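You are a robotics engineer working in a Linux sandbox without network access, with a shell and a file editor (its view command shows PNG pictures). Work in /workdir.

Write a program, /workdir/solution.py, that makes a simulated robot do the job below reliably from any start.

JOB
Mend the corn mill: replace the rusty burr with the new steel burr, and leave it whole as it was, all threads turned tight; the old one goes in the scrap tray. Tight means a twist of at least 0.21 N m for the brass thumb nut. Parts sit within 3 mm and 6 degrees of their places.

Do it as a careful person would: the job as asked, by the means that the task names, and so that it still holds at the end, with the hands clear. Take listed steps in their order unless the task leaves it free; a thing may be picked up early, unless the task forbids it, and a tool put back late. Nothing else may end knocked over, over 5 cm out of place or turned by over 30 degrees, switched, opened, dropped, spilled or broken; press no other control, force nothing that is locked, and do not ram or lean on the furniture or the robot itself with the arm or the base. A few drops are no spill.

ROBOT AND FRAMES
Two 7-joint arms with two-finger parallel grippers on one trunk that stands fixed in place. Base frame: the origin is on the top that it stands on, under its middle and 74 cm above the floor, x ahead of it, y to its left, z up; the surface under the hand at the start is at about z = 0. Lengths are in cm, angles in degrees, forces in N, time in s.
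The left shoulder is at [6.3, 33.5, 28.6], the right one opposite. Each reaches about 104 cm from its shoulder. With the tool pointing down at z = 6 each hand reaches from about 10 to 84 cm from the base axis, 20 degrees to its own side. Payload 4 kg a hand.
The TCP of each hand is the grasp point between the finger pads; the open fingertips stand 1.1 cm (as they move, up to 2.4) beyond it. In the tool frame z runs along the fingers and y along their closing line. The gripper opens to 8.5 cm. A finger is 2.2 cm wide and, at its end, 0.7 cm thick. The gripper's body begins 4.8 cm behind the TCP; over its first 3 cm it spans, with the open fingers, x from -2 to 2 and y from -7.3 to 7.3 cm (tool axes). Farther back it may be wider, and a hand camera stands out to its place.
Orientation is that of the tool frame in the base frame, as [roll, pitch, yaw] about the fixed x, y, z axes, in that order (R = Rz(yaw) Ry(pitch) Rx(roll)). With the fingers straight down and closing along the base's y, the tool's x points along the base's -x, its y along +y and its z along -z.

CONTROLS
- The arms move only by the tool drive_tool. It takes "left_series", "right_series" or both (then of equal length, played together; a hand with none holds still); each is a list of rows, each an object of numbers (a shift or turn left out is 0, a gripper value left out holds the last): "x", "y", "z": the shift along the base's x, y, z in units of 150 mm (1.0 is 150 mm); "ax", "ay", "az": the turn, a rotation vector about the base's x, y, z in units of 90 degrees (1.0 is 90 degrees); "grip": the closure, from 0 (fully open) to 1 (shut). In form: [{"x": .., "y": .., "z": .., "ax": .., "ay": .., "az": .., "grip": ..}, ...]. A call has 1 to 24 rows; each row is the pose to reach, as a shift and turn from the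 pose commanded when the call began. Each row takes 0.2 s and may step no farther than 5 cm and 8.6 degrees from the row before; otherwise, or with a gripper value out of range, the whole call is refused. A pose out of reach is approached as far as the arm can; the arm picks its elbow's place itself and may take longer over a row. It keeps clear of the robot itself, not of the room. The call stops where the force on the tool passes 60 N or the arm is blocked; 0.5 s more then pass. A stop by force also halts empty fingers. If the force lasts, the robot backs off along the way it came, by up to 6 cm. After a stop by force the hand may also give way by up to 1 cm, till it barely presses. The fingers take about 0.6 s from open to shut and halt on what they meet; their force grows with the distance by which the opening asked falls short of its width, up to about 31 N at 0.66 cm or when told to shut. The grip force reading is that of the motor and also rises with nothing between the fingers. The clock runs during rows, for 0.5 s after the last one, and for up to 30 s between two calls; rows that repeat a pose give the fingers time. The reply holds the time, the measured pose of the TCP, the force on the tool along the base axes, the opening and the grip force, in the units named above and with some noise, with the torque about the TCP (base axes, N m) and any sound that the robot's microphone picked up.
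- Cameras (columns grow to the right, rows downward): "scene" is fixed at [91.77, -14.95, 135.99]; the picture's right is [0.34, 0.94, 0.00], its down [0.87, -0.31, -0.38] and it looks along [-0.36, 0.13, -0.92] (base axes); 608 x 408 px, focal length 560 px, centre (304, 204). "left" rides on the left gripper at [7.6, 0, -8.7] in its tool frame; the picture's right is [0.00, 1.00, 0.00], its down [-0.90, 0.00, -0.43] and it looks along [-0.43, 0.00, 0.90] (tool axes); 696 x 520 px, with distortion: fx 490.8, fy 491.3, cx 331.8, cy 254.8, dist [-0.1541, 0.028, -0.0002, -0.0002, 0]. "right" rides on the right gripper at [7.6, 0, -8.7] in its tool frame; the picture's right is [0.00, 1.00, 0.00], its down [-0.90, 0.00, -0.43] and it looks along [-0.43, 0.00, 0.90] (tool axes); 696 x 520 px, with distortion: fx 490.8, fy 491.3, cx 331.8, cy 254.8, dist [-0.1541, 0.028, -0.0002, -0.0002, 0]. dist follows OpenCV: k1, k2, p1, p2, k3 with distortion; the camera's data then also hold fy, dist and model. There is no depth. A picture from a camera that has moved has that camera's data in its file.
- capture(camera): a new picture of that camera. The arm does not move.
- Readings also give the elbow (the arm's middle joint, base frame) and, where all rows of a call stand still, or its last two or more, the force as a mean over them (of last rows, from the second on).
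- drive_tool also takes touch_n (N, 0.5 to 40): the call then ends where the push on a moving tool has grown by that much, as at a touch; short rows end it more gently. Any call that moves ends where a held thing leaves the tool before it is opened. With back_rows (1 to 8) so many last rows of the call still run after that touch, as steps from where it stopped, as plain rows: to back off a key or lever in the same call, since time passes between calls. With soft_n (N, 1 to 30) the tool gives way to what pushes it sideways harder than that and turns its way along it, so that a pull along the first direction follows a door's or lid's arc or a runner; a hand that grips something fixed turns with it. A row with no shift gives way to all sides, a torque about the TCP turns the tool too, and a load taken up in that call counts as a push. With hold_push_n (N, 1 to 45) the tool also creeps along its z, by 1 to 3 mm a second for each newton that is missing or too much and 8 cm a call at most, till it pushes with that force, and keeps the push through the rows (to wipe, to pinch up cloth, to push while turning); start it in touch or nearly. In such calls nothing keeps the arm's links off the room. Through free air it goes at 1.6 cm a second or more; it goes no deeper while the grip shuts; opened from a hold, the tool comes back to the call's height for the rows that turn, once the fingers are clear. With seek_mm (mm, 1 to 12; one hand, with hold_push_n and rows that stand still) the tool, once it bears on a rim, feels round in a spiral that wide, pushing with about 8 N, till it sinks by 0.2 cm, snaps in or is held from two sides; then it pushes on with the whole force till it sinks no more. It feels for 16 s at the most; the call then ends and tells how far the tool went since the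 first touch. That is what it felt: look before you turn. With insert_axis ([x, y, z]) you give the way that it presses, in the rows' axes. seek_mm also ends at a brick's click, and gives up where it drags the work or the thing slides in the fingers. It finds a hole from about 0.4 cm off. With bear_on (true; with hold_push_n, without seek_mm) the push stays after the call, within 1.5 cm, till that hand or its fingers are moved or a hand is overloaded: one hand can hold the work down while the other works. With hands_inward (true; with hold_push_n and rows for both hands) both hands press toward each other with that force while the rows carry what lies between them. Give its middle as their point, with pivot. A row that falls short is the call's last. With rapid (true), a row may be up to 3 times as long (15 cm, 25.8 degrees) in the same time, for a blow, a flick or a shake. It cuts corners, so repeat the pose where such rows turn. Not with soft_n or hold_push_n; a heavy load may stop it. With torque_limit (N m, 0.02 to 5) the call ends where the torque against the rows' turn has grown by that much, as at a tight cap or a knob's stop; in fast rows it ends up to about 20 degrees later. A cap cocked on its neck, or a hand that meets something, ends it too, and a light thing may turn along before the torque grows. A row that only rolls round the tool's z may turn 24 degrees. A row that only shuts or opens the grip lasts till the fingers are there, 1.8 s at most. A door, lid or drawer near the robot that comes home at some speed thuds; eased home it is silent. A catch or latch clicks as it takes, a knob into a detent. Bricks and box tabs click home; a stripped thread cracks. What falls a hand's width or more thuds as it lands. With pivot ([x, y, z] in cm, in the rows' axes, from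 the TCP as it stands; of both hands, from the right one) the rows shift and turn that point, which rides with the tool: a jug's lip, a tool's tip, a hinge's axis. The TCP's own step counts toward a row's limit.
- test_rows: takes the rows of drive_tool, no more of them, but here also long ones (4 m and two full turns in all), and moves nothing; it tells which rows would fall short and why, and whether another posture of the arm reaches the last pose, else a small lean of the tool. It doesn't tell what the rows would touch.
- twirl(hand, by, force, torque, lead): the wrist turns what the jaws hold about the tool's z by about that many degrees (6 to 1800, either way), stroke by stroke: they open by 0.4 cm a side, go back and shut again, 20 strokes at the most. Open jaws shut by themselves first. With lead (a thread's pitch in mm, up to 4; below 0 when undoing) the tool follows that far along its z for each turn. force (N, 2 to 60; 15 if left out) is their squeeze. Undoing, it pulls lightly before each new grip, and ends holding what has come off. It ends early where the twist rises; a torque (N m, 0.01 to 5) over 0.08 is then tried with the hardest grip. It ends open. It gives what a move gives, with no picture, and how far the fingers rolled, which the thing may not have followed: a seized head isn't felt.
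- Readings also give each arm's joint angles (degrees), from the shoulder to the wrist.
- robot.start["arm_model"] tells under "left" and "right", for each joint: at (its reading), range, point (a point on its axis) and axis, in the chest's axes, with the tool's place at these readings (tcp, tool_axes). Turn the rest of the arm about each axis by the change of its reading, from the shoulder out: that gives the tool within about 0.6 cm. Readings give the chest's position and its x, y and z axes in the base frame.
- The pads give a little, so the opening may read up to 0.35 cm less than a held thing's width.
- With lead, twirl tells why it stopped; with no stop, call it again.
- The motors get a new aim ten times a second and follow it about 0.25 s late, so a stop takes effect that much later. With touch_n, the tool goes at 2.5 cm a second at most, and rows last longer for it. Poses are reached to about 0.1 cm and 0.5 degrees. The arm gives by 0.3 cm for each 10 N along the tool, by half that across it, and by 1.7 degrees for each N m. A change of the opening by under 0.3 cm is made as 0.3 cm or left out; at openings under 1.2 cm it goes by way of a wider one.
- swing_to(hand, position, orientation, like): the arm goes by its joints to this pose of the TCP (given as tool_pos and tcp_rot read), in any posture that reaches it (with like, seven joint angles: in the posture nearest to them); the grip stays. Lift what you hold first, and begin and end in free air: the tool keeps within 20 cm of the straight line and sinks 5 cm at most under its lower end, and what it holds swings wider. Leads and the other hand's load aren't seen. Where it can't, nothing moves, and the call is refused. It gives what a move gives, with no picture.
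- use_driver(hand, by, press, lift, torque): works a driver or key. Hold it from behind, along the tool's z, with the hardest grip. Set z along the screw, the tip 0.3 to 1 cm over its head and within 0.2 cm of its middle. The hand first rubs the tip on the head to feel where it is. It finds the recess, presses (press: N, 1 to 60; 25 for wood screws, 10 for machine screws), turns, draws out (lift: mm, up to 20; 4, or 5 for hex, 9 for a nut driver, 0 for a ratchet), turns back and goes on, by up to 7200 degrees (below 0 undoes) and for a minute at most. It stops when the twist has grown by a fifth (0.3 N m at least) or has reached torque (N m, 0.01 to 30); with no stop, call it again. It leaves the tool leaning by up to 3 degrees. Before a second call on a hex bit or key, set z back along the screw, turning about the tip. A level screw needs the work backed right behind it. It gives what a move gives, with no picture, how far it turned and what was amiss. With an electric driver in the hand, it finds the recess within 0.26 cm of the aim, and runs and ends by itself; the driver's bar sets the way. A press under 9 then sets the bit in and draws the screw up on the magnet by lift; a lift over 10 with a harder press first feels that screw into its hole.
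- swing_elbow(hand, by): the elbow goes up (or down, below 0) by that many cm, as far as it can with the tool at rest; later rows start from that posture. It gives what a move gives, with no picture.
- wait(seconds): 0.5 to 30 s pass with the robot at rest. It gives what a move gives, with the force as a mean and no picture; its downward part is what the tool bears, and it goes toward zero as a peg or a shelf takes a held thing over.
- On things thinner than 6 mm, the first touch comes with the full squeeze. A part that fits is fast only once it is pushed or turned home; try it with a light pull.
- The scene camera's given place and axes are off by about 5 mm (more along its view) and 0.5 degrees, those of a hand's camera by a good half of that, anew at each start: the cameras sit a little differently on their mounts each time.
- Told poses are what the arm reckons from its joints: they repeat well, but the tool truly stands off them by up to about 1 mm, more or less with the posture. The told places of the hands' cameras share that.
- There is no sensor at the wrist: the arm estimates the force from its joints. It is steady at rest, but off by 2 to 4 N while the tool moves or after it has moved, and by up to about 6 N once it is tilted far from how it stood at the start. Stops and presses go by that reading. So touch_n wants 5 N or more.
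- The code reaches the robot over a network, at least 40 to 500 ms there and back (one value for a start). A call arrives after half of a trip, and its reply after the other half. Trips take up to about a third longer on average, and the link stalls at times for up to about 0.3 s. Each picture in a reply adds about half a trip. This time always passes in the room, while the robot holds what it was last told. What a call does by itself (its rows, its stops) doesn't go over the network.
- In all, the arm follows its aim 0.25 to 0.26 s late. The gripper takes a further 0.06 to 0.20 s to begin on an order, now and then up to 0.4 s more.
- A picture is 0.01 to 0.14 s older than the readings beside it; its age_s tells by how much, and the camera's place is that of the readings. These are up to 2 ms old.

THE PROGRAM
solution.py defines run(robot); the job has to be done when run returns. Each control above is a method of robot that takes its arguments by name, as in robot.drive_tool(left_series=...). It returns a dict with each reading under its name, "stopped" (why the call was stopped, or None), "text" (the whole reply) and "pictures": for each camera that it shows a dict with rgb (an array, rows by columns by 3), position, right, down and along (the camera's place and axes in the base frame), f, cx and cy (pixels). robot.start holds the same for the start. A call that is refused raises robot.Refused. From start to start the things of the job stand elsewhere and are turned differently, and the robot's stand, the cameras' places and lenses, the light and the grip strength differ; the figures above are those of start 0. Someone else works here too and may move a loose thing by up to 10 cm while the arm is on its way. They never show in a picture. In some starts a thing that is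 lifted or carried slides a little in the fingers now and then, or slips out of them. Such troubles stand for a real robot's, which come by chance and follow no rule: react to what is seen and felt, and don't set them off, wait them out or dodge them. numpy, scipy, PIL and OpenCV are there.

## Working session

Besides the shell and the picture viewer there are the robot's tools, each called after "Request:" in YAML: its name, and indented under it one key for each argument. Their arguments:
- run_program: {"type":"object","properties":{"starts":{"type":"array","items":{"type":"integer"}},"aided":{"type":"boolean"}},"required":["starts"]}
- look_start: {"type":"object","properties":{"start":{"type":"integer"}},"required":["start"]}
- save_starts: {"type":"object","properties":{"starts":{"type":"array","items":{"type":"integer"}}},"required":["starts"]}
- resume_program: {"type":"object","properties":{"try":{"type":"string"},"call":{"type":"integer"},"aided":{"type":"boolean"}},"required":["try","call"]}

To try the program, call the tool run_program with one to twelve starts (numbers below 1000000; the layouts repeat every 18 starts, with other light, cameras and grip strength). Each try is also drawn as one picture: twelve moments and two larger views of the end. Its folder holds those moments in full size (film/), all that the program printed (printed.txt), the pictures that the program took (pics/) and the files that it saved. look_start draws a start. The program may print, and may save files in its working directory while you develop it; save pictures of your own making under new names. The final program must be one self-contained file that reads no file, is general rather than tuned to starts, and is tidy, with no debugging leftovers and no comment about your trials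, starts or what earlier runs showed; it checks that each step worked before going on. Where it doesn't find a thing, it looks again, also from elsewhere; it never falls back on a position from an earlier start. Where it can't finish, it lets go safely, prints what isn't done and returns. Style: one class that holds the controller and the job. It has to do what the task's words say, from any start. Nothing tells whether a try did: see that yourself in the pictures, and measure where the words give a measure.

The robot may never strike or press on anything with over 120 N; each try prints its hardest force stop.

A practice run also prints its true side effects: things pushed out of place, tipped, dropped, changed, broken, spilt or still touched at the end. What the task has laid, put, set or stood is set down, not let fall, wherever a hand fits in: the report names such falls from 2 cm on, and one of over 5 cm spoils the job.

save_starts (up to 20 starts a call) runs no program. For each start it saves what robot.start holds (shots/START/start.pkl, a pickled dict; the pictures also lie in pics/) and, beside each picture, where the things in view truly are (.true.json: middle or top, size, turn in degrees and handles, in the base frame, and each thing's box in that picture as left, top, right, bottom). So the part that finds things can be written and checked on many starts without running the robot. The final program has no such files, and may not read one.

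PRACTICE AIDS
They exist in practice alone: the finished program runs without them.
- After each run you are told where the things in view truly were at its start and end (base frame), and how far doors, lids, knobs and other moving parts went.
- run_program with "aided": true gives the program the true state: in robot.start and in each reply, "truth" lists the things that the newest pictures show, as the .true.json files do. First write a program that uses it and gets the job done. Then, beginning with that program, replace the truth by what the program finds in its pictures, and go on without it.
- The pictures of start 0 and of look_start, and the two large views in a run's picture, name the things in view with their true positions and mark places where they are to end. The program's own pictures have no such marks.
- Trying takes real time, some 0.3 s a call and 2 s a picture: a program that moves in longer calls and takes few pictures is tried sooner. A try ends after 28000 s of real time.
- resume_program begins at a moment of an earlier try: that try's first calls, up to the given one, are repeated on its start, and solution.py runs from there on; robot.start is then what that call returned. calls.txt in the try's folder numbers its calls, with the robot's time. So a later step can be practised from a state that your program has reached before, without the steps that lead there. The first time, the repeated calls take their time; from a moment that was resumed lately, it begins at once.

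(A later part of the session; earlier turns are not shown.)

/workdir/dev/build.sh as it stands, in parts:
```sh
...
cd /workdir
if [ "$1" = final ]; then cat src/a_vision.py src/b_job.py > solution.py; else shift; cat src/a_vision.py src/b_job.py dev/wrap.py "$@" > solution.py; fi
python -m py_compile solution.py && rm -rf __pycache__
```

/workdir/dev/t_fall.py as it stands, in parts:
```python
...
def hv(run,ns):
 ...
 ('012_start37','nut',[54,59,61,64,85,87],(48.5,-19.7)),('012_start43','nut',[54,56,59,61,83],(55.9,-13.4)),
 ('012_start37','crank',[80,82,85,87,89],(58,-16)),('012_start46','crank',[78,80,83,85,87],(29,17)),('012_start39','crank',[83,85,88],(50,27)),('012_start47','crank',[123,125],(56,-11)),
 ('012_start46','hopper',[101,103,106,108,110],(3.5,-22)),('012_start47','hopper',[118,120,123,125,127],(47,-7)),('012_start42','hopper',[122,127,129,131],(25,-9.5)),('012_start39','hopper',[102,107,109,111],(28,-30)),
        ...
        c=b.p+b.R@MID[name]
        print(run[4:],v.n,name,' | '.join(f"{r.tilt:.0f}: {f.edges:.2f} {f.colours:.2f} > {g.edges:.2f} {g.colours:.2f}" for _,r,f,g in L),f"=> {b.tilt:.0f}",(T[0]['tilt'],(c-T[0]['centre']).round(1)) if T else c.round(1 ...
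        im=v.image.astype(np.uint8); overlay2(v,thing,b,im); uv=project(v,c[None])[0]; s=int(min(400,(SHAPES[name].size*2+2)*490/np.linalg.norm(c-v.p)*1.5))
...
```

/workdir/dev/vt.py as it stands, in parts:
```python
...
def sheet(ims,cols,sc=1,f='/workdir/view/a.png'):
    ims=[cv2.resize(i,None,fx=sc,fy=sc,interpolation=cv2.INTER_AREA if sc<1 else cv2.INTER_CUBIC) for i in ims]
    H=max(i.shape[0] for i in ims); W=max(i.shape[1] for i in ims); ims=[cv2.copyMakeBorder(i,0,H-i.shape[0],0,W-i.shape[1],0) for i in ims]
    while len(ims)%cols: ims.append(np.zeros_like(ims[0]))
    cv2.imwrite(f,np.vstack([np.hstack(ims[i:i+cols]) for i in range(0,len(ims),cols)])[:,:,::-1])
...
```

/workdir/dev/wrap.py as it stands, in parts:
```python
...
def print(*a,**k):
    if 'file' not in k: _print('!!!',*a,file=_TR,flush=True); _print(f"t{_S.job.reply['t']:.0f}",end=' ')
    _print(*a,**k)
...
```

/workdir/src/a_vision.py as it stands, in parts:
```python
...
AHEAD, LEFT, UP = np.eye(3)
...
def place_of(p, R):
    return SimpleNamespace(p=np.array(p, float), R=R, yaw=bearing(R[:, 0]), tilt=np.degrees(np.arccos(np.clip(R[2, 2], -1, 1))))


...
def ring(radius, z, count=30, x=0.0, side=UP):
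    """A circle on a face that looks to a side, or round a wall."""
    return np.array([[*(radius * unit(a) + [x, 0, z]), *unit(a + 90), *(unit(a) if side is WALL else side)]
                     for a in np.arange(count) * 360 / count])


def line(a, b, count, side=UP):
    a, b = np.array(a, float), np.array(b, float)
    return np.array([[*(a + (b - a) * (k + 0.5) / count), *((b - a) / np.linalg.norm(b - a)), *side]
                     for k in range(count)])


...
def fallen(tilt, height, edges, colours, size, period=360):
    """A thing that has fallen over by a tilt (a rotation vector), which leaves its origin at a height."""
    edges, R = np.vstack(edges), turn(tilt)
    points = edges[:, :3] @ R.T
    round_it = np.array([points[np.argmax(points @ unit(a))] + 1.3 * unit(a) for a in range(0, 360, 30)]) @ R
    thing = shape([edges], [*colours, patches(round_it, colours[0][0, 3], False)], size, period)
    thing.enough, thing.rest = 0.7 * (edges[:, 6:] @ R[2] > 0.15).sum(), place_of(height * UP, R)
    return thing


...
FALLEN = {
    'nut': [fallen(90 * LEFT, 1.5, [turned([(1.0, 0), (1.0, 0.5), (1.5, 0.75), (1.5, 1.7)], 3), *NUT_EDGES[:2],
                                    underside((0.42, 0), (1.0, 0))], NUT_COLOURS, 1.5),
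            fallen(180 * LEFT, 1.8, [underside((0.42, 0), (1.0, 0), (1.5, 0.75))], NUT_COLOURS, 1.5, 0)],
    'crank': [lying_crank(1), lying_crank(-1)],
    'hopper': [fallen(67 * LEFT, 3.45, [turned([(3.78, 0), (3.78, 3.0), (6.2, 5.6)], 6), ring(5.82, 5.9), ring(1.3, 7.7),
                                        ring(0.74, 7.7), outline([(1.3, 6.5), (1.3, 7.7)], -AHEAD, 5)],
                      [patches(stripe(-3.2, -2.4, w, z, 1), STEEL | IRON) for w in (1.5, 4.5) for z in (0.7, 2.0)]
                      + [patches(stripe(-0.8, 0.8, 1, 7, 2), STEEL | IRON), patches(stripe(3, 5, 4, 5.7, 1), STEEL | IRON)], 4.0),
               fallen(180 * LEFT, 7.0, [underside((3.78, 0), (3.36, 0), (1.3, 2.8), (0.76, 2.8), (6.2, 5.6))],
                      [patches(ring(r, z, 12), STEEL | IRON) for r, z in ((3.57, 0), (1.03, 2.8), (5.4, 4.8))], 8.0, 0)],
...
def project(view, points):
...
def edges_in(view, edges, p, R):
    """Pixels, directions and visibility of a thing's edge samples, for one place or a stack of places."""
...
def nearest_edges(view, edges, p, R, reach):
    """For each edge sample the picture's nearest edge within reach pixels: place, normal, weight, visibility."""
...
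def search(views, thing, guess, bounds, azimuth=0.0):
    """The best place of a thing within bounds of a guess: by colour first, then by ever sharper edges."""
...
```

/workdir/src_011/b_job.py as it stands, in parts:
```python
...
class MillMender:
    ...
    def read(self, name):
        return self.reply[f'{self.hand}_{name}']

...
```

```bash
cd /workdir && cat dev/dry.py dev/vt.py dev/pics.py
```

```text
"""dry run with a fake robot and fake fits, to catch python errors and see the plans"""
import sys,pickle,json,numpy as np,time,os
from scipy.spatial.transform import Rotation
s=int(sys.argv[1]); os.makedirs(f'/tmp/dry{s}',exist_ok=True); os.chdir(f'/tmp/dry{s}'); G={}; exec(compile(open('/workdir/solution.py').read(),'solution.py','exec'),G)
globals().update({k:v for k,v in G.items() if k not in('print','run','__builtins__')})
st0=pickle.load(open(f'/workdir/shots/{s}/start.pkl','rb')); T=[]
for c in ['left','right','scene']: T+=json.load(open(f'/workdir/shots/{s}/pics/000_{c}.true.json'))['things']
W={n:_true(T,n) for n in _N}; M=W['mill']
if W['leaflet'] is None: W['leaflet']=placing([-12,M.p[1],0],90)
for n in('nut','crank','hopper','rusty burr'): W[n]=placing(M.p+PARTS[n].seat*UP,M.yaw)
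W['steel burr'].p[2]=0
class R:
    class Refused(Exception): pass
    def __init__(self):
        self.start=st0; self.st={k:v for k,v in st0.items() if k not in('pictures','truth')}; self.st['pictures']={}; self.held=None; self.turned=0
    def hand(self,h): return SimpleNamespace(p=np.array(self.st[h+'_tool_pos'],float),R=Rotation.from_euler('xyz',self.st[h+'_tcp_rot'],degrees=True).as_matrix())
    def drive_tool(self,**k):
        self.st['stopped']=None
        for h in('left','right'):
            rows=k.get(h+'_series')
            if not rows: continue
            assert len(rows)<=24; json.dumps(k)
            V=np.array([[r.get(a,0) for a in('x','y','z','ax','ay','az')] for r in [{}]+rows]); d=np.diff(V,axis=0)
            assert np.linalg.norm(d[:,:3],axis=1).max()*15<=5, 'step'
            a=np.linalg.norm(d[:,3:],axis=1).max()*90
            if a>8.6 and (np.abs(d[:,3:5]).max()>1e-4 or a>24): print('turn step',a)
            H=self.hand(h); self.st[h+'_tool_pos']=list(H.p+V[-1,:3]*15)
            self.st[h+'_tcp_rot']=list(Rotation.from_matrix(turn(V[-1,3:]*90)@H.R).as_euler('xyz',degrees=True)); H=self.hand(h)
            if self.held:
                Rr=H.R@self.hold.R; W[self.held]=SimpleNamespace(p=H.p+H.R@self.hold.p,R=Rr,yaw=bearing(Rr[:,0]))
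                p=W[self.held].p
                if 'touch_n' in k and V[-1,2]<0:
                    fl=(16.3 if self.held=='nut' else PARTS[self.held].seat) if np.hypot(*(p-M.p)[:2])<1 else 0.4 if np.hypot(*(p-W['tray'].p)[:2])<3 else 0
                    if p[2]<fl: self.st[h+'_tool_pos'][2]+=fl-p[2]; p[2]=fl; self.st['stopped']='touch'
            if 'grip' in rows[-1]:
                w=8.53*(1-rows[-1]['grip'])
                if w<0.1:
                    n=min(PARTS,key=lambda n:np.linalg.norm(W[n].p+PARTS[n].height*UP-(PARTS[n].back)*unit(bearing(H.R[:,0]))-H.p)); w=PARTS[n].width
                    self.held=n; self.hold=SimpleNamespace(p=(W[n].p-H.p)@H.R,R=H.R.T@W[n].R)
                else: self.held=None
                self.st[h+'_gripper_width']=w
            self.st[h+'_joint angles']=[0]*7
        self.st['t']+=0.2*len(rows or k['left_series'])+0.8
        return dict(self.st)
    def swing_to(self,hand,position,orientation,like=None):
        json.dumps([position,orientation,like]); self.st[hand+'_tool_pos']=position; self.st[hand+'_tcp_rot']=orientation; self.st['t']+=8; return dict(self.st)
    def swing_elbow(self,**k): return dict(self.st)
    def capture(self,camera):
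        p=dict(st0['pictures'][camera])
        if camera!='scene': p=dict(st0['pictures']['scene'])
        return dict(stopped=None,text='',pictures={camera:p})
    def test_rows(self,**k):
        json.dumps(k); return dict(stopped=None,text='every row',pictures={})
    def twirl(self,**k): json.dumps(k); W['nut'].p[2]=15.6; return dict(self.st,stopped='torque asked')
def fake(views,thing,guess,*a,**k):
    n=[n for n in SHAPES if SHAPES[n] is thing][0]; w=W[n]; yaw=guess.yaw+wrap(w.yaw-guess.yaw,thing.period) if thing.period else guess.yaw
    return SimpleNamespace(p=w.p.copy(),R=turn((yaw-w.yaw)*UP)@w.R,yaw=yaw,tilt=0,x=np.zeros(12),edges=1,colours=1)
G['search']=G['refine']=fake; G['hide_fingers']=lambda *a:None
G['labels_at']=lambda v,uv:(((uv-M.p)@unit(M.yaw+90)>-15)&(np.linalg.norm(uv-M.p,axis=-1)<36))*1; G['project']=lambda v,p:p
G['run'](R())
import sys,pickle,json,time; sys.path.insert(0,'/workdir/dev'); sys.path.insert(0,'/workdir/src')
from a_vision import *
from log import *
N={'nut':'brass thumb nut','crank':'mill crank','hopper':'mill hopper','rusty burr':'rusty burr','steel burr':'steel burr','tray':'scrap','leaflet':'leaflet','mill':'mill hopper'}
def true(truth,name):
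    T={t['name']:t for t in truth}
    if N[name] not in T: return None
    t=T[N[name]]; yaw=t['yaw']
    if name=='tray': return placing(np.array(t['top'])*[1,1,0],yaw)
    c=np.array(t['centre'],float)
    if name=='leaflet': return placing(c*[1,1,0]-9.65*unit(yaw+90),yaw)
    if name=='mill': return placing(c*[1,1,0],yaw)
    if name=='crank':
        s=np.radians(t['tilt']); c=c-(4.9*np.cos(s)+2.7*np.sin(s))*unit(yaw)-[0,0,2.7*np.cos(s)-4.9*np.sin(s)]
    else: c[2]-={'nut':0.9,'hopper':3.85}.get(name,1.1)
    if abs(c[2])<0.12: c[2]=0
    a=placing(c,yaw); a.tilt=t['tilt']; return a
def views(run,mount=np.zeros(6),hand='right'):
    out={}; last=None
    for e in readlog(run):
        r=e['rep']
        if 't' in r: last=r
        if e['tag'] and r.get('pictures'): out[e['tag']]=(e,last)
    def get(t):
        e,l=out[t]; v=view_of(pic(e)); v.truth=e['rep'].get('truth')
        if 'scene' in e['rep']['pictures']: return v
        v.hand=SimpleNamespace(p=np.array(l[hand+'_tool_pos']),R=Rotation.from_euler('xyz',l[hand+'_tcp_rot'],degrees=True).as_matrix()); v.w=l[hand+'_gripper_width']
        v=remounted(v,mount); hide_fingers(v,v.hand,v.w); return v
    return out,get
COL={WOOD:(200,160,110),PAPER:(255,255,255),STEEL:(120,160,255),IRON:(50,50,50),RUST:(200,90,0),RED:(255,0,0),BRASS:(255,255,0)}
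def paint(v):
    o=np.zeros(v.image.shape,np.uint8); o[:]=(0,120,0)
    for k,c in COL.items(): o[(v.labels&k)>0]=c
    h=v.labels==HIDDEN; o[h]=np.clip(v.image[h]*1.5+[40,0,60],0,255); return o
def overlay(v,fits,im=None):
    im=v.image.astype(np.uint8) if im is None else im
    for name,f in fits:
        uv,_,seen=edges_in(v,SHAPES[name].edges,f.p,f.R)
        for a in uv[seen]: cv2.circle(im,tuple(map(int,a*8)),9,(0,255,0),-1,cv2.LINE_AA,3)
    return im
def sheet(ims,cols,sc=1,f='/workdir/view/a.png'):
    ims=[cv2.resize(i,None,fx=sc,fy=sc,interpolation=cv2.INTER_AREA if sc<1 else cv2.INTER_CUBIC) for i in ims]
    H=max(i.shape[0] for i in ims); W=max(i.shape[1] for i in ims); ims=[cv2.copyMakeBorder(i,0,H-i.shape[0],0,W-i.shape[1],0) for i in ims]
    while len(ims)%cols: ims.append(np.zeros_like(ims[0]))
    cv2.imwrite(f,np.vstack([np.hstack(ims[i:i+cols]) for i in range(0,len(ims),cols)])[:,:,::-1])
def err(f,t,name): return np.r_[f.p-t.p,wrap(f.yaw-t.yaw,SHAPES[name].period) if SHAPES[name].period else 0]
"""python pics.py cols scale run:n,n,n ..."""
from vt import *
ims=[]
for a in sys.argv[3:]:
    run,ns=a.split(':'); L=readlog(run)
    for n in ns.split(','):
        e=[e for e in L if e['n']==int(n) and e['rep'].get('pictures')][0]; im=pic(e)['rgb'].copy()
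        cv2.putText(im,f"{run} {n}",(5,20),0,0.6,(255,255,0),2); ims.append(im)
sheet(ims,int(sys.argv[1]),float(sys.argv[2]))
```

```bash
cd /workdir/dev && time python t_fall.py hopper
```

```text
start46 101 hopper 0: 0.09 0.57 > 0.16 0.43 | 67: 0.51 0.86 > 0.51 0.86 | 180: 0.17 0.46 > 0.15 0.68 => 67 (67, array([ 0.2, -0.2, -0. ])) 3s
start46 103 hopper 0: 0.14 0.43 > 0.12 0.43 | 67: 0.17 0.89 > 0.17 0.89 | 180: 0.15 0.56 > 0.07 0.69 => 67 (67, array([ 0.2, -0.2, -0. ])) 2s
start46 106 hopper 0: 0.11 0.42 > 0.12 0.37 | 67: 0.21 0.86 > 0.23 0.86 | 180: 0.07 0.51 > 0.07 0.51 => 67 (67, array([ 0.1, -0.2, -0. ])) 2s
start46 108 hopper 0: 0.10 0.54 > 0.05 0.55 | 67: 0.55 0.86 > 0.60 0.86 | 180: 0.09 0.72 > 0.15 0.81 => 67 (67, array([ 0.1, -0.2, -0. ])) 2s
start46 110 hopper 0: 0.21 0.21 > 0.21 0.21 | 67: 0.18 0.92 > 0.21 0.79 | 180: 0.09 0.38 > 0.10 0.52 => 67 (67, array([-0.1,  0. , -0. ])) 2s
start47 118 hopper 0: 0.11 0.43 > 0.09 0.43 | 67: 0.07 0.71 > 0.07 0.71 | 180: 0.13 0.57 > 0.13 0.57 => 180 (69, array([-12.5,   3.9,  -1.8])) 2s
start47 120 hopper 0: 0.27 0.19 > 0.25 0.27 | 67: 0.27 0.86 > 0.33 0.86 | 180: 0.22 0.34 > 0.22 0.36 => 67 (69, array([-0.2,  0. ,  0.1])) 2s
start47 123 hopper 0: 0.06 0.55 > 0.08 0.50 | 67: 0.34 0.86 > 0.57 0.86 | 180: 0.16 0.45 > 0.25 0.50 => 69 (69, array([-0.1, -0. , -0.2])) 3s
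start47 125 hopper 0: 0.11 0.33 > 0.13 0.34 | 67: 0.26 0.80 > 0.24 0.80 | 180: 0.11 0.39 > 0.09 0.49 => 67 (69, array([0. , 0.1, 0.1])) 3s
start47 127 hopper 0: 0.14 0.40 > 0.09 0.46 | 67: 0.21 0.86 > 0.24 0.79 | 180: 0.07 0.50 > 0.11 0.66 => 67 (69, array([-0.1,  0.1,  0.1])) 2s
start42 122 hopper 0: 0.18 0.43 > 0.24 0.36 | 67: 0.03 0.86 > 0.03 0.86 | 180: 0.15 0.64 > 0.11 0.80 => 180 (180, array([ 4.8, -4.6, -0.6])) 2s
start42 127 hopper 0: 0.22 0.39 > 0.26 0.50 | 67: 0.17 0.78 > 0.16 0.78 | 180: 0.36 0.89 > 0.68 0.89 => 179 (180, array([ 0. , -0. , -0.1])) 3s
start42 129 hopper 0: 0.04 0.50 > 0.03 0.50 | 67: 0.17 0.78 > 0.16 0.78 | 180: 0.32 0.75 > 0.66 0.78 => 179 (180, array([ 0. , -0. , -0.1])) 3s
start42 131 hopper 0: 0.15 0.50 > 0.26 0.50 | 67: 0.18 0.78 > 0.17 0.78 | 180: 0.38 0.86 > 0.72 0.89 => 179 (180, array([ 0. , -0. , -0.1])) 3s
start39 102 hopper 0: 0.20 0.69 > 0.27 0.64 | 67: 0.26 0.64 > 0.23 0.71 | 180: 0.42 0.79 > 0.60 0.78 => 178 (180, array([0.4, 0.5, 0.9])) 2s
start39 107 hopper 0: 0.27 0.42 > 0.22 0.50 | 67: 0.17 0.86 > 0.17 0.86 | 180: 0.33 0.51 > 0.71 0.81 => 179 (180, array([ 0. , -0. , -0.1])) 3s
start39 109 hopper 0: 0.28 0.54 > 0.21 0.54 | 67: 0.17 0.83 > 0.18 0.91 | 180: 0.31 0.53 > 0.70 0.86 => 179 (180, array([ 0. , -0. , -0.1])) 3s
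start39 111 hopper 0: 0.25 0.36 > 0.24 0.32 | 67: 0.18 0.86 > 0.18 0.86 | 180: 0.34 0.53 > 0.68 0.78 => 180 (180, array([-0. , -0. , -0.1])) 3s
start38 124 hopper 0: 0.44 0.93 > 0.79 0.86 | 67: 0.17 0.67 > 0.16 0.80 | 180: 0.31 0.86 > 0.50 0.89 => 8 (9, array([-0.1, -0. , -0.1])) 3s
start38 126 hopper 0: 0.40 0.89 > 0.79 0.82 | 67: 0.10 0.87 > 0.10 0.87 | 180: 0.31 0.92 > 0.48 0.89 => 8 (9, array([-0. , -0.1, -0. ])) 3s
start38 129 hopper 0: 0.31 0.93 > 0.77 0.86 | 67: 0.15 0.76 > 0.13 0.51 | 180: 0.11 0.57 > 0.37 0.78 => 8 (9, array([-0.1, -0.1, -0. ])) 3s
start38 131 hopper 0: 0.31 0.93 > 0.79 0.89 | 67: 0.05 1.00 > 0.06 1.00 | 180: 0.15 0.52 > 0.35 0.81 => 9 (9, array([-0., -0.,  0.])) 3s
start37 103 hopper 0: 0.82 0.92 > 0.83 0.92 | 67: 0.12 0.86 > 0.11 0.87 | 180: 0.38 0.84 > 0.53 0.83 => 0 (0, array([-0. , -0.1,  0.1])) 3s
start37 105 hopper 0: 0.87 1.00 > 0.87 1.00 | 67: 0.17 0.74 > 0.18 0.67 | 180: 0.31 0.89 > 0.50 0.92 => 0 (0, array([ 0. , -0. ,  0.1])) 3s
start37 108 hopper 0: 0.87 1.00 > 0.88 1.00 | 67: 0.09 0.88 > 0.13 0.75 | 180: 0.15 0.54 > 0.45 0.83 => 0 (0, array([ 0. , -0. ,  0.1])) 3s
start37 110 hopper 0: 0.89 1.00 > 0.91 1.00 | 67: 0.10 0.80 > 0.10 0.75 | 180: 0.14 0.85 > 0.50 1.00 => 0 (0, array([0., 0., 0.])) 3s
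real	1m10.916s
user	1m10.826s
sys	0m3.032s
```

View /workdir/view/f_hopper.png

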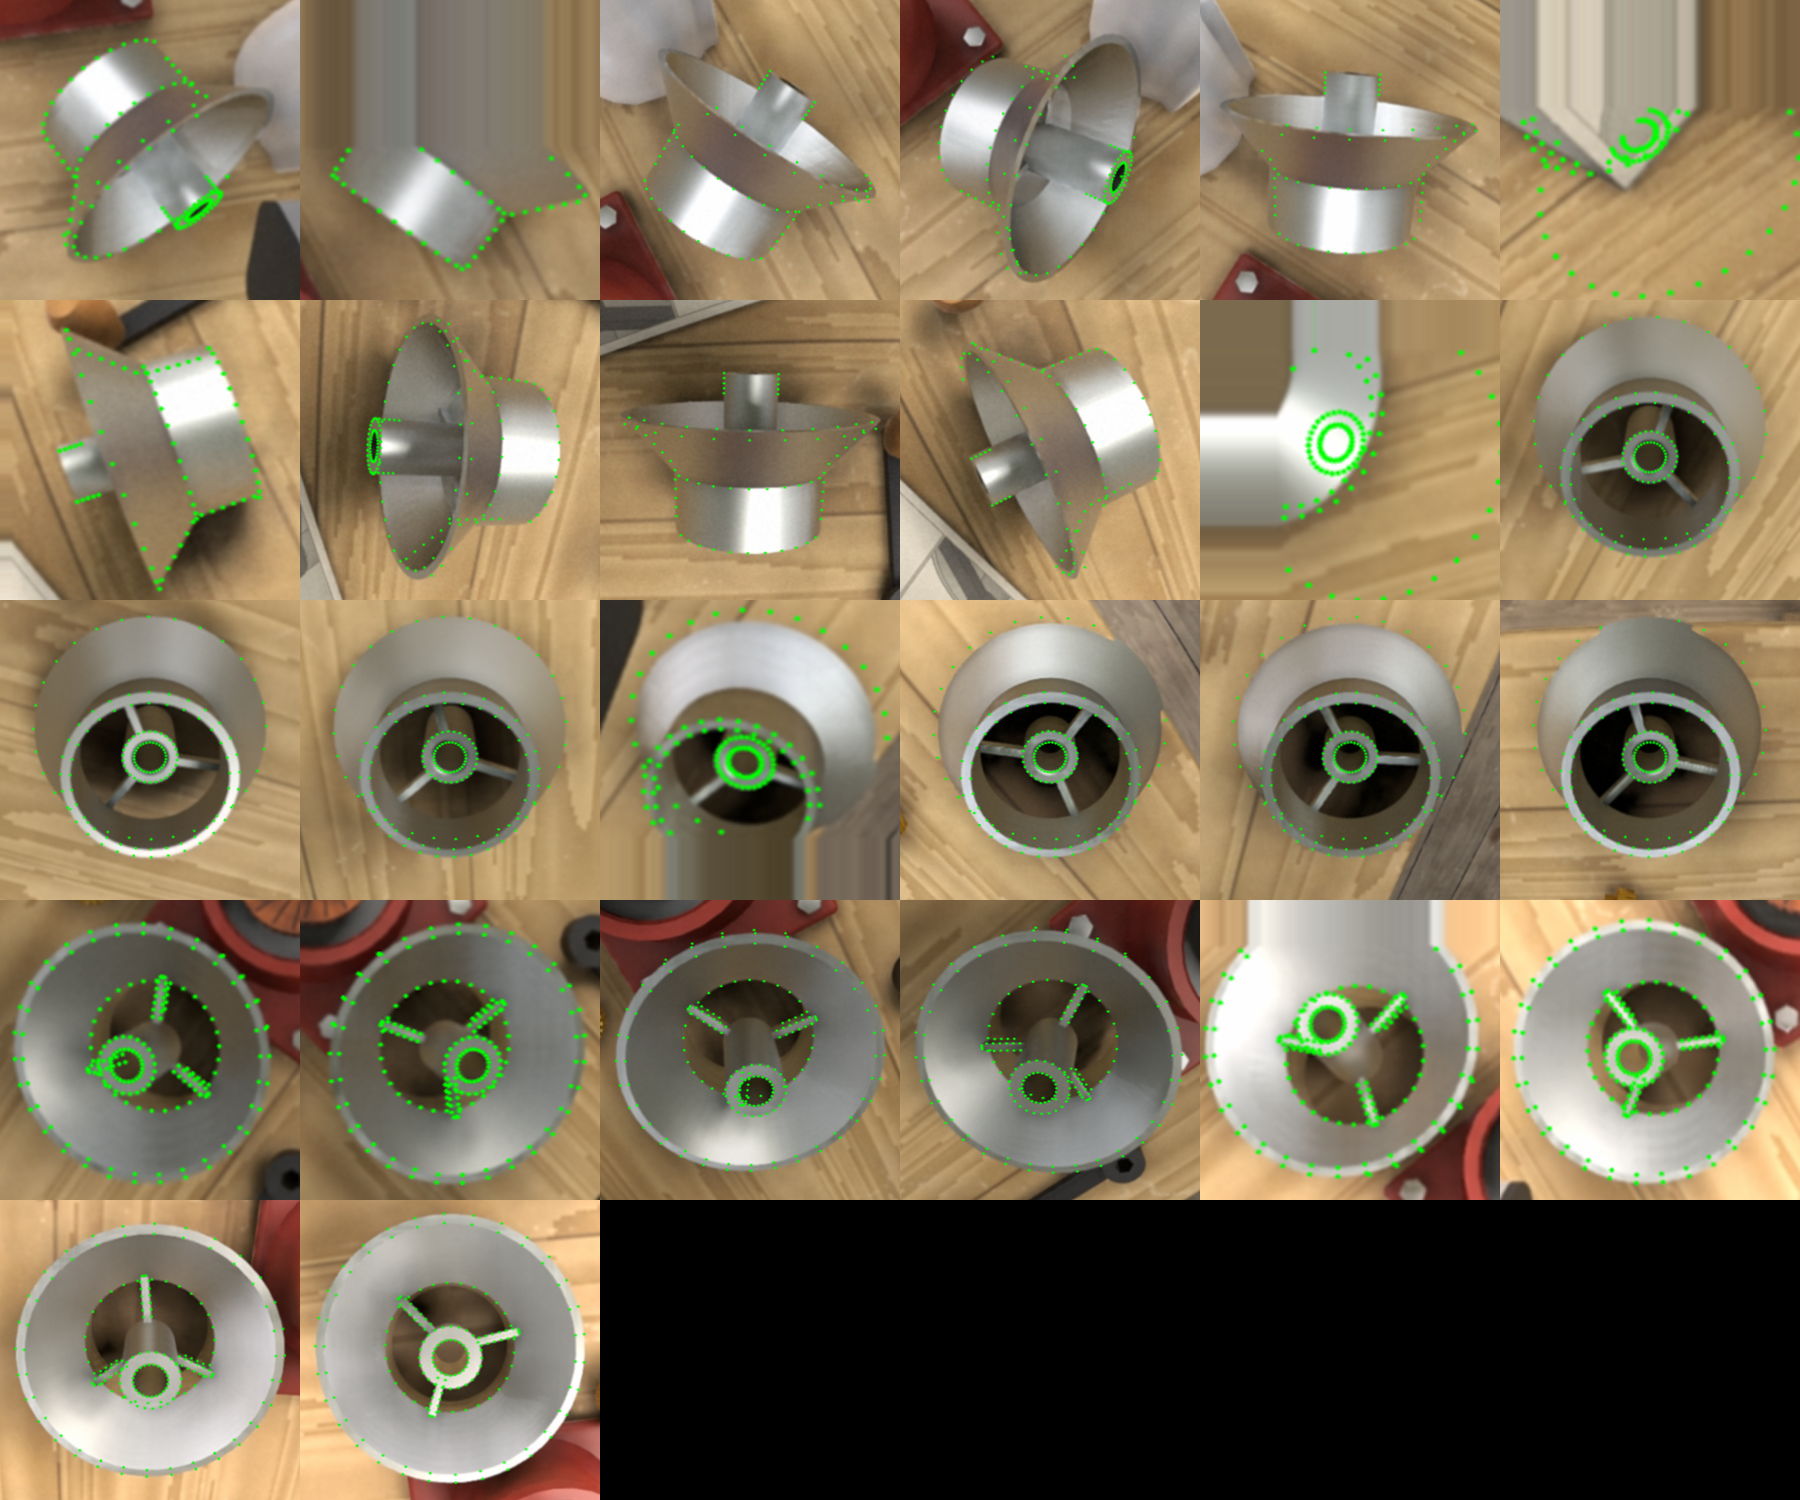

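```bash
cd /workdir && python - <<'E'
import re
s=open('src/a_vision.py').read()
s=s.replace("thing.enough, thing.rest = 0.7 * (edges[:, 6:] @ R[2] > 0.15).sum(), place_of(height * UP, R)","thing.enough, thing.rest = 0.8 * (edges[:, 6:] @ R[2] > 0.5).sum(), place_of(height * UP, R)")
s=s.replace("""ring(5.82, 5.9), ring(1.3, 7.7),
                                        ring(0.74, 7.7), outline""","""ring(5.82, 5.9), ring(1.3, 7.7, 12),
                                        ring(0.74, 7.7, 12), outline""")
s=s.replace("fallen(180 * LEFT, 7.0,","fallen(180 * LEFT, 7.7,")
open('src/a_vision.py','w').write(s)
s=open('dev/t_fall.py').read()
s=s.replace("""f"=> {b.tilt:.0f}",""","""f"=> {b.tilt:.0f} z{b.p[2]:.2f}",""")
open('dev/t_fall.py','w').write(s)
E
cd dev && (python t_fall.py hopper > /tmp/h.txt & python t_fall.py nut > /tmp/n.txt; python t_fall.py crank > /tmp/c.txt; python t_fall.py burr > /tmp/b.txt; wait); cat /tmp/h.txt /tmp/n.txt /tmp/c.txt /tmp/b.txt | sed 's/array//'
```

```text
start46 101 hopper 0: 0.09 0.57 > 0.16 0.43 | 67: 0.47 0.86 > 0.49 0.86 | 180: 0.16 0.48 > 0.16 0.64 => 67 z3.45 (67, ([ 0.1, -0.2, -0. ])) 3s
start46 103 hopper 0: 0.14 0.43 > 0.12 0.43 | 67: 0.39 0.89 > 0.40 0.89 | 180: 0.14 0.56 > 0.17 0.62 => 67 z3.45 (67, ([ 0.2, -0.2, -0. ])) 3s
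start46 106 hopper 0: 0.11 0.42 > 0.12 0.37 | 67: 0.28 0.93 > 0.36 0.86 | 180: 0.07 0.51 > 0.09 0.62 => 67 z3.45 (67, ([ 0. , -0.1, -0. ])) 3s
start46 108 hopper 0: 0.10 0.54 > 0.05 0.55 | 67: 0.49 0.86 > 0.57 0.86 | 180: 0.12 0.70 > 0.12 0.76 => 67 z3.45 (67, ([ 0.1, -0.2, -0. ])) 2s
start46 110 hopper 0: 0.21 0.21 > 0.21 0.21 | 67: 0.31 0.92 > 0.36 0.92 | 180: 0.07 0.39 > 0.10 0.39 => 67 z3.45 (67, ([-0.1,  0. , -0. ])) 3s
start47 118 hopper 0: 0.11 0.43 > 0.09 0.43 | 67: 0.16 0.71 > 0.16 0.71 | 180: 0.12 0.57 > 0.11 0.57 => 67 z3.45 (69, ([ 19. , -19.2,   0.1])) 3s
start47 120 hopper 0: 0.27 0.19 > 0.25 0.27 | 67: 0.42 0.86 > 0.54 0.86 | 180: 0.11 0.44 > 0.14 0.42 => 71 z3.59 (69, ([-0. , -0.2, -0.1])) 3s
start47 123 hopper 0: 0.06 0.55 > 0.08 0.50 | 67: 0.26 0.86 > 0.47 0.86 | 180: 0.11 0.52 > 0.24 0.50 => 68 z3.29 (69, ([-0.1, -0. , -0.2])) 3s
start47 125 hopper 0: 0.11 0.33 > 0.13 0.34 | 67: 0.40 0.80 > 0.39 0.80 | 180: 0.05 0.53 > 0.09 0.38 => 67 z3.45 (69, ([0. , 0.1, 0.1])) 3s
start47 127 hopper 0: 0.14 0.40 > 0.09 0.46 | 67: 0.28 0.86 > 0.31 0.86 | 180: 0.06 0.56 > 0.11 0.55 => 67 z3.45 (69, ([-0. ,  0.1,  0.1])) 3s
start42 122 hopper 0: 0.18 0.43 > 0.24 0.36 | 67: 0.08 0.86 > 0.08 0.86 | 180: 0.13 0.64 > 0.13 0.64 => 67 z3.45 (180, ([ 3.6, -3.4,  1.2])) 3s
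start42 127 hopper 0: 0.22 0.39 > 0.26 0.50 | 67: 0.14 0.79 > 0.16 0.64 | 180: 0.55 0.86 > 0.68 0.89 => 179 z7.55 (180, ([ 0. , -0. , -0.1])) 3s
start42 129 hopper 0: 0.04 0.50 > 0.03 0.50 | 67: 0.21 0.86 > 0.26 0.86 | 180: 0.56 0.78 > 0.67 0.78 => 179 z7.57 (180, ([ 0. , -0. , -0.1])) 3s
start42 131 hopper 0: 0.15 0.50 > 0.26 0.50 | 67: 0.08 0.78 > 0.07 0.78 | 180: 0.55 0.86 > 0.72 0.89 => 179 z7.55 (180, ([ 0. , -0. , -0.1])) 3s
start39 102 hopper 0: 0.20 0.69 > 0.27 0.64 | 67: 0.22 0.64 > 0.22 0.71 | 180: 0.38 0.75 > 0.52 0.83 => 177 z7.52 (180, ([0.8, 1.1, 2. ])) 3s
start39 107 hopper 0: 0.27 0.42 > 0.22 0.50 | 67: 0.18 0.86 > 0.18 0.75 | 180: 0.31 0.41 > 0.71 0.81 => 179 z5.43 (180, ([ 0. , -0. , -0.1])) 3s
start39 109 hopper 0: 0.28 0.54 > 0.21 0.54 | 67: 0.28 1.00 > 0.30 0.90 | 180: 0.27 0.46 > 0.70 0.86 => 179 z5.44 (180, ([ 0. , -0. , -0.1])) 3s
start39 111 hopper 0: 0.25 0.36 > 0.24 0.32 | 67: 0.15 0.86 > 0.14 0.86 | 180: 0.29 0.50 > 0.49 0.75 => 175 z5.97 (180, ([ 0.1, -0.2,  0.4])) 3s
start38 124 hopper 0: 0.44 0.93 > 0.79 0.86 | 67: 0.16 0.74 > 0.15 0.69 | 180: 0.35 0.86 > 0.49 0.89 => 8 z0.43 (9, ([-0.1, -0. , -0.1])) 3s
start38 126 hopper 0: 0.40 0.89 > 0.79 0.82 | 67: 0.16 0.70 > 0.16 0.64 | 180: 0.34 0.92 > 0.50 0.92 => 8 z0.47 (9, ([-0. , -0.1, -0. ])) 3s
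start38 129 hopper 0: 0.31 0.93 > 0.77 0.86 | 67: 0.15 0.86 > 0.13 0.77 | 180: 0.17 0.60 > 0.38 0.78 => 8 z0.46 (9, ([-0.1, -0.1, -0. ])) 3s
start38 131 hopper 0: 0.31 0.93 > 0.79 0.89 | 67: 0.12 1.00 > 0.14 1.00 | 180: 0.16 0.57 > 0.36 0.83 => 9 z0.53 (9, ([-0., -0.,  0.])) 3s
start37 103 hopper 0: 0.82 0.92 > 0.83 0.92 | 67: 0.19 0.92 > 0.17 0.92 | 180: 0.41 0.81 > 0.58 0.84 => 0 z0.00 (0, ([-0. , -0.1,  0.1])) 3s
start37 105 hopper 0: 0.87 1.00 > 0.87 1.00 | 67: 0.17 0.74 > 0.17 0.80 | 180: 0.36 0.92 > 0.54 0.92 => 0 z0.00 (0, ([ 0. , -0. ,  0.1])) 3s
start37 108 hopper 0: 0.87 1.00 > 0.88 1.00 | 67: 0.07 0.88 > 0.20 0.75 | 180: 0.18 0.69 > 0.48 0.83 => 0 z0.00 (0, ([ 0. , -0. ,  0.1])) 3s
start37 110 hopper 0: 0.89 1.00 > 0.91 1.00 | 67: 0.14 0.75 > 0.08 0.88 | 180: 0.15 1.00 > 0.46 1.00 => 0 z0.00 (0, ([0., 0., 0.])) 3s
start39 102 nut 0: 0.16 0.94 > 0.16 0.94 | 90: 0.30 0.43 > 0.19 0.86 | 180: 0.13 1.00 > 0.13 0.94 => 0 z0.00 (90, ([ 9.5, -6.3, -0.7])) 2s
start39 104 nut 0: 0.10 1.00 > 0.15 0.93 | 90: 0.13 1.00 > 0.10 0.78 | 180: 0.13 0.92 > 0.13 1.00 => 90 z1.50 (90, ([ 3.4, -5. , -0.1])) 2s
start39 107 nut 0: 0.22 0.88 > 0.22 0.82 | 90: 0.57 1.00 > 0.56 1.00 | 180: 0.27 0.93 > 0.32 1.00 => 90 z1.50 (90, ([-0.1,  0. , -0.1])) 2s
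start39 109 nut 0: 0.24 0.88 > 0.22 0.69 | 90: 0.54 1.00 > 0.54 1.00 | 180: 0.18 0.93 > 0.28 0.93 => 90 z1.50 (90, ([-0.1, -0. , -0.1])) 2s
start39 111 nut 0: 0.26 0.69 > 0.26 0.62 | 90: 0.47 1.00 > 0.49 1.00 | 180: 0.19 0.79 > 0.26 0.64 => 90 z1.50 (90, ([ 0. , -0.1, -0.1])) 2s
start42 54 nut 0: 0.19 0.00 > 0.19 0.00 | 90: 0.36 0.00 > 0.22 0.00 | 180: 0.26 0.00 > 0.27 0.00 => 90 z1.50 (90, ([  2.4, -28.1,   0. ])) 2s
start42 56 nut 0: 0.22 0.75 > 0.21 0.69 | 90: 0.42 0.93 > 0.44 0.93 | 180: 0.22 0.71 > 0.19 0.86 => 90 z1.50 (90, ([0.2, 0.3, 0. ])) 2s
start42 59 nut 0: 0.21 0.69 > 0.16 0.62 | 90: 0.52 1.00 > 0.51 1.00 | 180: 0.20 0.71 > 0.20 0.71 => 90 z1.50 (90, ([ 0.1, -0. ,  0. ])) 2s
start42 61 nut 0: 0.21 0.75 > 0.18 0.62 | 90: 0.54 1.00 > 0.54 1.00 | 180: 0.20 0.71 > 0.23 0.77 => 90 z1.50 (90, ([ 0.1, -0. ,  0. ])) 2s
start42 64 nut 0: 0.20 0.88 > 0.17 0.88 | 90: 0.47 1.00 > 0.48 1.00 | 180: 0.25 1.00 > 0.21 1.00 => 90 z1.50 (90, ([ 0. , -0.1,  0. ])) 2s
start41 54 nut 0: 0.73 1.00 > 0.71 1.00 | 90: 0.20 1.00 > 0.25 1.00 | 180: 0.86 1.00 > 0.86 1.00 => 180 z1.80 [ 52.1 -30.    0.9] 2s
start41 56 nut 0: 0.28 0.36 > 0.25 0.33 | 90: 0.34 0.33 > 0.34 0.40 | 180: 0.20 0.36 > 0.19 0.40 => 90 z1.50 [ 40.8 -35.5   1.5] 2s
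start41 59 nut 0: 0.42 1.00 > 0.54 1.00 | 90: 0.26 1.00 > 0.23 0.93 | 180: 0.67 1.00 > 0.68 1.00 => 180 z1.80 [ 52.1 -29.9   0.9] 2s
start41 61 nut 0: 0.32 0.88 > 0.31 0.88 | 90: 0.23 1.00 > 0.12 1.00 | 180: 0.61 1.00 > 0.61 1.00 => 180 z1.80 [ 52.  -29.9   0.9] 2s
start41 136 nut 0: 0.48 1.00 > 0.48 1.00 | 90: 0.26 1.00 > 0.28 0.94 | 180: 0.75 1.00 > 0.76 1.00 => 180 z1.80 [ 52.1 -30.    0.9] 2s
start37 54 nut 0: 0.11 0.77 > 0.11 0.72 | 90: 0.36 0.83 > 0.37 0.83 | 180: 0.10 0.81 > 0.09 0.81 => 90 z1.50 (10, ([ -6.2, -20.8,   0.4])) 2s
start37 59 nut 0: 0.71 1.00 > 0.78 1.00 | 90: 0.21 0.94 > 0.14 0.94 | 180: 0.44 1.00 > 0.52 1.00 => 0 z0.00 (10, ([-0.1,  0.1, -0.2])) 2s
start37 61 nut 0: 0.77 1.00 > 0.93 0.94 | 90: 0.15 0.94 > 0.17 0.94 | 180: 0.46 1.00 > 0.57 1.00 => 7 z0.05 (10, ([-0.1, -0. , -0.2])) 2s
start37 64 nut 0: 0.90 0.94 > 0.91 0.94 | 90: 0.28 0.74 > 0.15 0.94 | 180: 0.57 1.00 > 0.56 0.94 => 0 z0.00 (10, ([-0. ,  0.1, -0.2])) 2s
start37 85 nut 0: 0.71 1.00 > 0.82 1.00 | 90: 0.23 0.93 > 0.25 0.93 | 180: 0.41 1.00 > 0.42 1.00 => 7 z0.03 (10, ([-0.2, -0. , -0.2])) 2s
start37 87 nut 0: 0.74 1.00 > 0.90 1.00 | 90: 0.31 0.83 > 0.56 0.93 | 180: 0.38 1.00 > 0.44 1.00 => 9 z0.03 (10, ([-0.1, -0.1, -0.2])) 2s
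start43 54 nut 0: 0.37 0.06 > 0.36 0.00 | 90: 0.36 0.14 > 0.35 0.14 | 180: 0.25 0.00 > 0.28 0.00 => 90 z1.50 (0, ([ -7.9, -19.1,   0.6])) 2s
start43 56 nut 0: 0.86 1.00 > 0.84 1.00 | 90: 0.22 0.93 > 0.25 0.64 | 180: 0.46 1.00 > 0.52 1.00 => 0 z0.00 (0, ([ 0.1, -0. ,  0. ])) 2s
start43 59 nut 0: 0.79 1.00 > 0.79 1.00 | 90: 0.24 0.94 > 0.17 0.94 | 180: 0.47 1.00 > 0.54 1.00 => 0 z0.00 (0, ([-0., -0.,  0.])) 2s
start43 61 nut 0: 0.85 1.00 > 0.86 1.00 | 90: 0.22 0.86 > 0.23 1.00 | 180: 0.45 1.00 > 0.55 1.00 => 0 z0.00 (0, ([ 0., -0.,  0.])) 2s
start43 83 nut 0: 0.80 1.00 > 0.82 1.00 | 90: 0.20 1.00 > 0.23 1.00 | 180: 0.40 1.00 > 0.48 1.00 => 0 z0.00 (0, ([0., 0., 0.])) 2s
start37 80 crank 0: 0.48 0.83 > 0.55 0.82 | 82: 0.24 0.92 > 0.24 0.92 | 82: 0.27 1.00 > 0.28 0.92 => 0 z0.00 (78, ([16.4, -3.5,  1. ])) 3s
start37 82 crank 0: 0.18 0.64 > 0.22 0.64 | 82: 0.49 0.77 > 0.49 0.69 | 82: 0.73 1.00 > 0.71 1.00 => 82 z1.30 (78, ([-0., -0., -0.])) 2s
start37 85 crank 0: 0.23 1.00 > 0.32 0.83 | 82: 0.31 0.69 > 0.34 0.69 | 82: 0.58 0.96 > 0.77 1.00 => 78 z1.32 (78, ([ 0.1, -0.1, -0. ])) 3s
start37 87 crank 0: 0.27 0.36 > 0.31 0.18 | 82: 0.24 1.00 > 0.37 0.88 | 82: 0.69 1.00 > 0.80 1.00 => 77 z1.36 (78, ([ 0. , -0.1,  0.1])) 3s
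start37 89 crank 0: 0.23 0.95 > 0.27 0.95 | 82: 0.21 0.89 > 0.37 0.85 | 82: 0.57 0.96 > 0.74 1.00 => 78 z1.34 (78, ([ 0. , -0.1, -0.1])) 3s
start46 78 crank 0: 0.29 0.93 > 0.42 0.50 | 82: 0.40 0.67 > 0.28 0.41 | 82: 0.36 0.61 > 0.29 0.78 => 82 z1.30 (90, ([-7.5, -5.3,  0.3])) 3s
start46 80 crank 0: 0.16 0.55 > 0.17 0.45 | 82: 0.18 0.22 > 0.16 0.22 | 82: 0.39 0.94 > 0.34 1.00 => 82 z1.30 (90, ([-0.3, -2.2,  0.3])) 3s
start46 83 crank 0: 0.25 0.81 > 0.23 0.74 | 82: 0.37 0.85 > 0.19 1.00 | 82: 0.46 0.69 > 0.63 1.00 => 89 z0.73 (90, ([-0.1,  0.3, -0.7])) 3s
start46 85 crank 0: 0.21 0.58 > 0.39 0.58 | 82: 0.26 0.89 > 0.20 0.92 | 82: 0.32 0.88 > 0.29 0.88 => 82 z1.30 (90, ([-4.4,  1.3,  0.3])) 3s
start46 87 crank 0: 0.21 0.79 > 0.18 0.79 | 82: 0.38 0.88 > 0.32 0.88 | 82: 0.49 1.00 > 0.72 1.00 => 88 z1.06 (90, ([ 0.1,  0.2, -0.7])) 3s
start39 83 crank 0: 0.14 0.59 > 0.19 0.68 | 82: 0.28 1.00 > 0.27 1.00 | 82: 0.61 1.00 > 0.63 1.00 => 82 z1.30 (78, ([-0.1,  0.2, -0. ])) 3s
start39 85 crank 0: 0.18 0.64 > 0.17 0.86 | 82: 0.28 1.00 > 0.28 1.00 | 82: 0.56 1.00 > 0.62 1.00 => 82 z1.30 (78, ([-0.1,  0.2, -0. ])) 3s
start39 88 crank 0: 0.17 0.82 > 0.17 0.82 | 82: 0.24 1.00 > 0.28 1.00 | 82: 0.50 1.00 > 0.70 1.00 => 78 z0.92 (78, ([-0.1,  0. , -0.7])) 3s
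start47 123 crank 0: 0.82 1.00 > 0.87 1.00 | 82: 0.26 0.92 > 0.31 0.85 | 82: 0.30 1.00 > 0.30 1.00 => 0 z0.00 (0, ([-0.1, -0.1,  0. ])) 3s
start47 125 crank 0: 0.55 1.00 > 0.70 1.00 | 82: 0.34 0.69 > 0.34 0.81 | 82: 0.50 0.82 > 0.44 0.94 => 1 z-0.44 (0, ([ 0.2, -0.1, -0.5])) 3s
start37 127 rusty burr 0: 0.54 1.00 > 0.54 1.00 | 90: 0.17 0.94 > 0.15 0.78 => 0 z0.00 (180, ([-0.1, -0. ,  0. ])) 2s
start37 132 rusty burr 0: 0.51 1.00 > 0.51 1.00 | 90: 0.13 1.00 > 0.16 0.88 => 0 z0.00 (180, ([-0.,  0., -0.])) 2s
start37 134 rusty burr 0: 0.54 1.00 > 0.54 0.94 | 90: 0.31 1.00 > 0.29 1.00 => 0 z0.00 (180, ([-0., -0., -0.])) 2s
start37 151 steel burr 0: 0.97 1.00 > 0.97 1.00 | 90: 0.33 0.94 > 0.30 0.80 | 180: 0.98 1.00 > 0.98 1.00 => 180 z2.20 (0, ([-0. , -0.1,  0. ])) 2s
start37 153 steel burr 0: 0.89 0.83 > 0.90 0.83 | 90: 0.34 1.00 > 0.49 0.90 | 180: 0.46 0.83 > 0.47 0.83 => 0 z0.00 (0, ([-0., -0.,  0.])) 3s
start37 156 steel burr 0: 0.93 1.00 > 0.93 1.00 | 90: 0.60 0.64 > 0.55 0.56 | 180: 0.91 1.00 > 0.90 1.00 => 0 z0.00 (0, ([ 0., -0.,  0.])) 2s
start37 158 steel burr 0: 0.99 1.00 > 0.99 1.00 | 90: 0.30 0.74 > 0.28 0.67 | 180: 0.99 1.00 > 0.99 1.00 => 0 z0.00 (0, ([ 0., -0.,  0.])) 2s
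```

```bash
cd /workdir/dev && cat > t_h.py <<'E'
from t_fall import *
ims=[]
for run,ns,xy in (('012_start46',[106,110],(3.5,-22)),('012_start47',[123,127],(47,-7))):
    for v in hv(run,ns):
        thing=FALLEN['hopper'][0]; rest=thing.rest
        f=search([v],thing,place_of(rest.p+[*xy,0],rest.R),[8,8,0,0,0,180]); g=search([v],thing,f,[1.5,1.5,1,20,20,10])
        uv,n,w,seen=nearest_edges(v,thing.edges,g.p,g.R,6); u0,_,_=edges_in(v,thing.edges,g.p,g.R)
        im=cv2.resize(v.image.astype(np.uint8),None,fx=2,fy=2,interpolation=cv2.INTER_CUBIC)
        for a,b,k,s in zip(u0,uv,w,seen):
            if s:
                cv2.circle(im,tuple(map(int,(a*2+.5)*8)),16,(0,255,0) if k>0.4 else (255,0,0),-1,cv2.LINE_AA,3)
                if k>0.2: cv2.line(im,tuple(map(int,a*2+.5)),tuple(map(int,b*2+.5)),(0,0,255),1)
        c=project(v,(g.p+g.R@[0,0,3.85])[None])[0]; ims.append(cv2.getRectSubPix(im,(800,800),tuple(2*c.astype(float)))); print(run,v.n,g.edges,seen.sum(),thing.enough,g.tilt,g.p)
sheet(ims,2,1)
E
python t_h.py
```

```text
012_start46 106 0.3826307365804859 66 48.800000000000004 69.88890083585122 [  6.98144213 -20.6860055    3.34831749]
012_start46 110 0.3574329229669631 61 48.800000000000004 69.185048837956 [  6.8035444  -20.47167378   3.4641639 ]
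012_start47 123 0.46273819171395847 123 48.800000000000004 68.17725138668673 [ 46.73732496 -10.87001394   3.29327634]
012_start47 127 0.3421192142501873 69 48.800000000000004 72.08823981946615 [ 46.58904736 -11.08036104   3.48124139]
```

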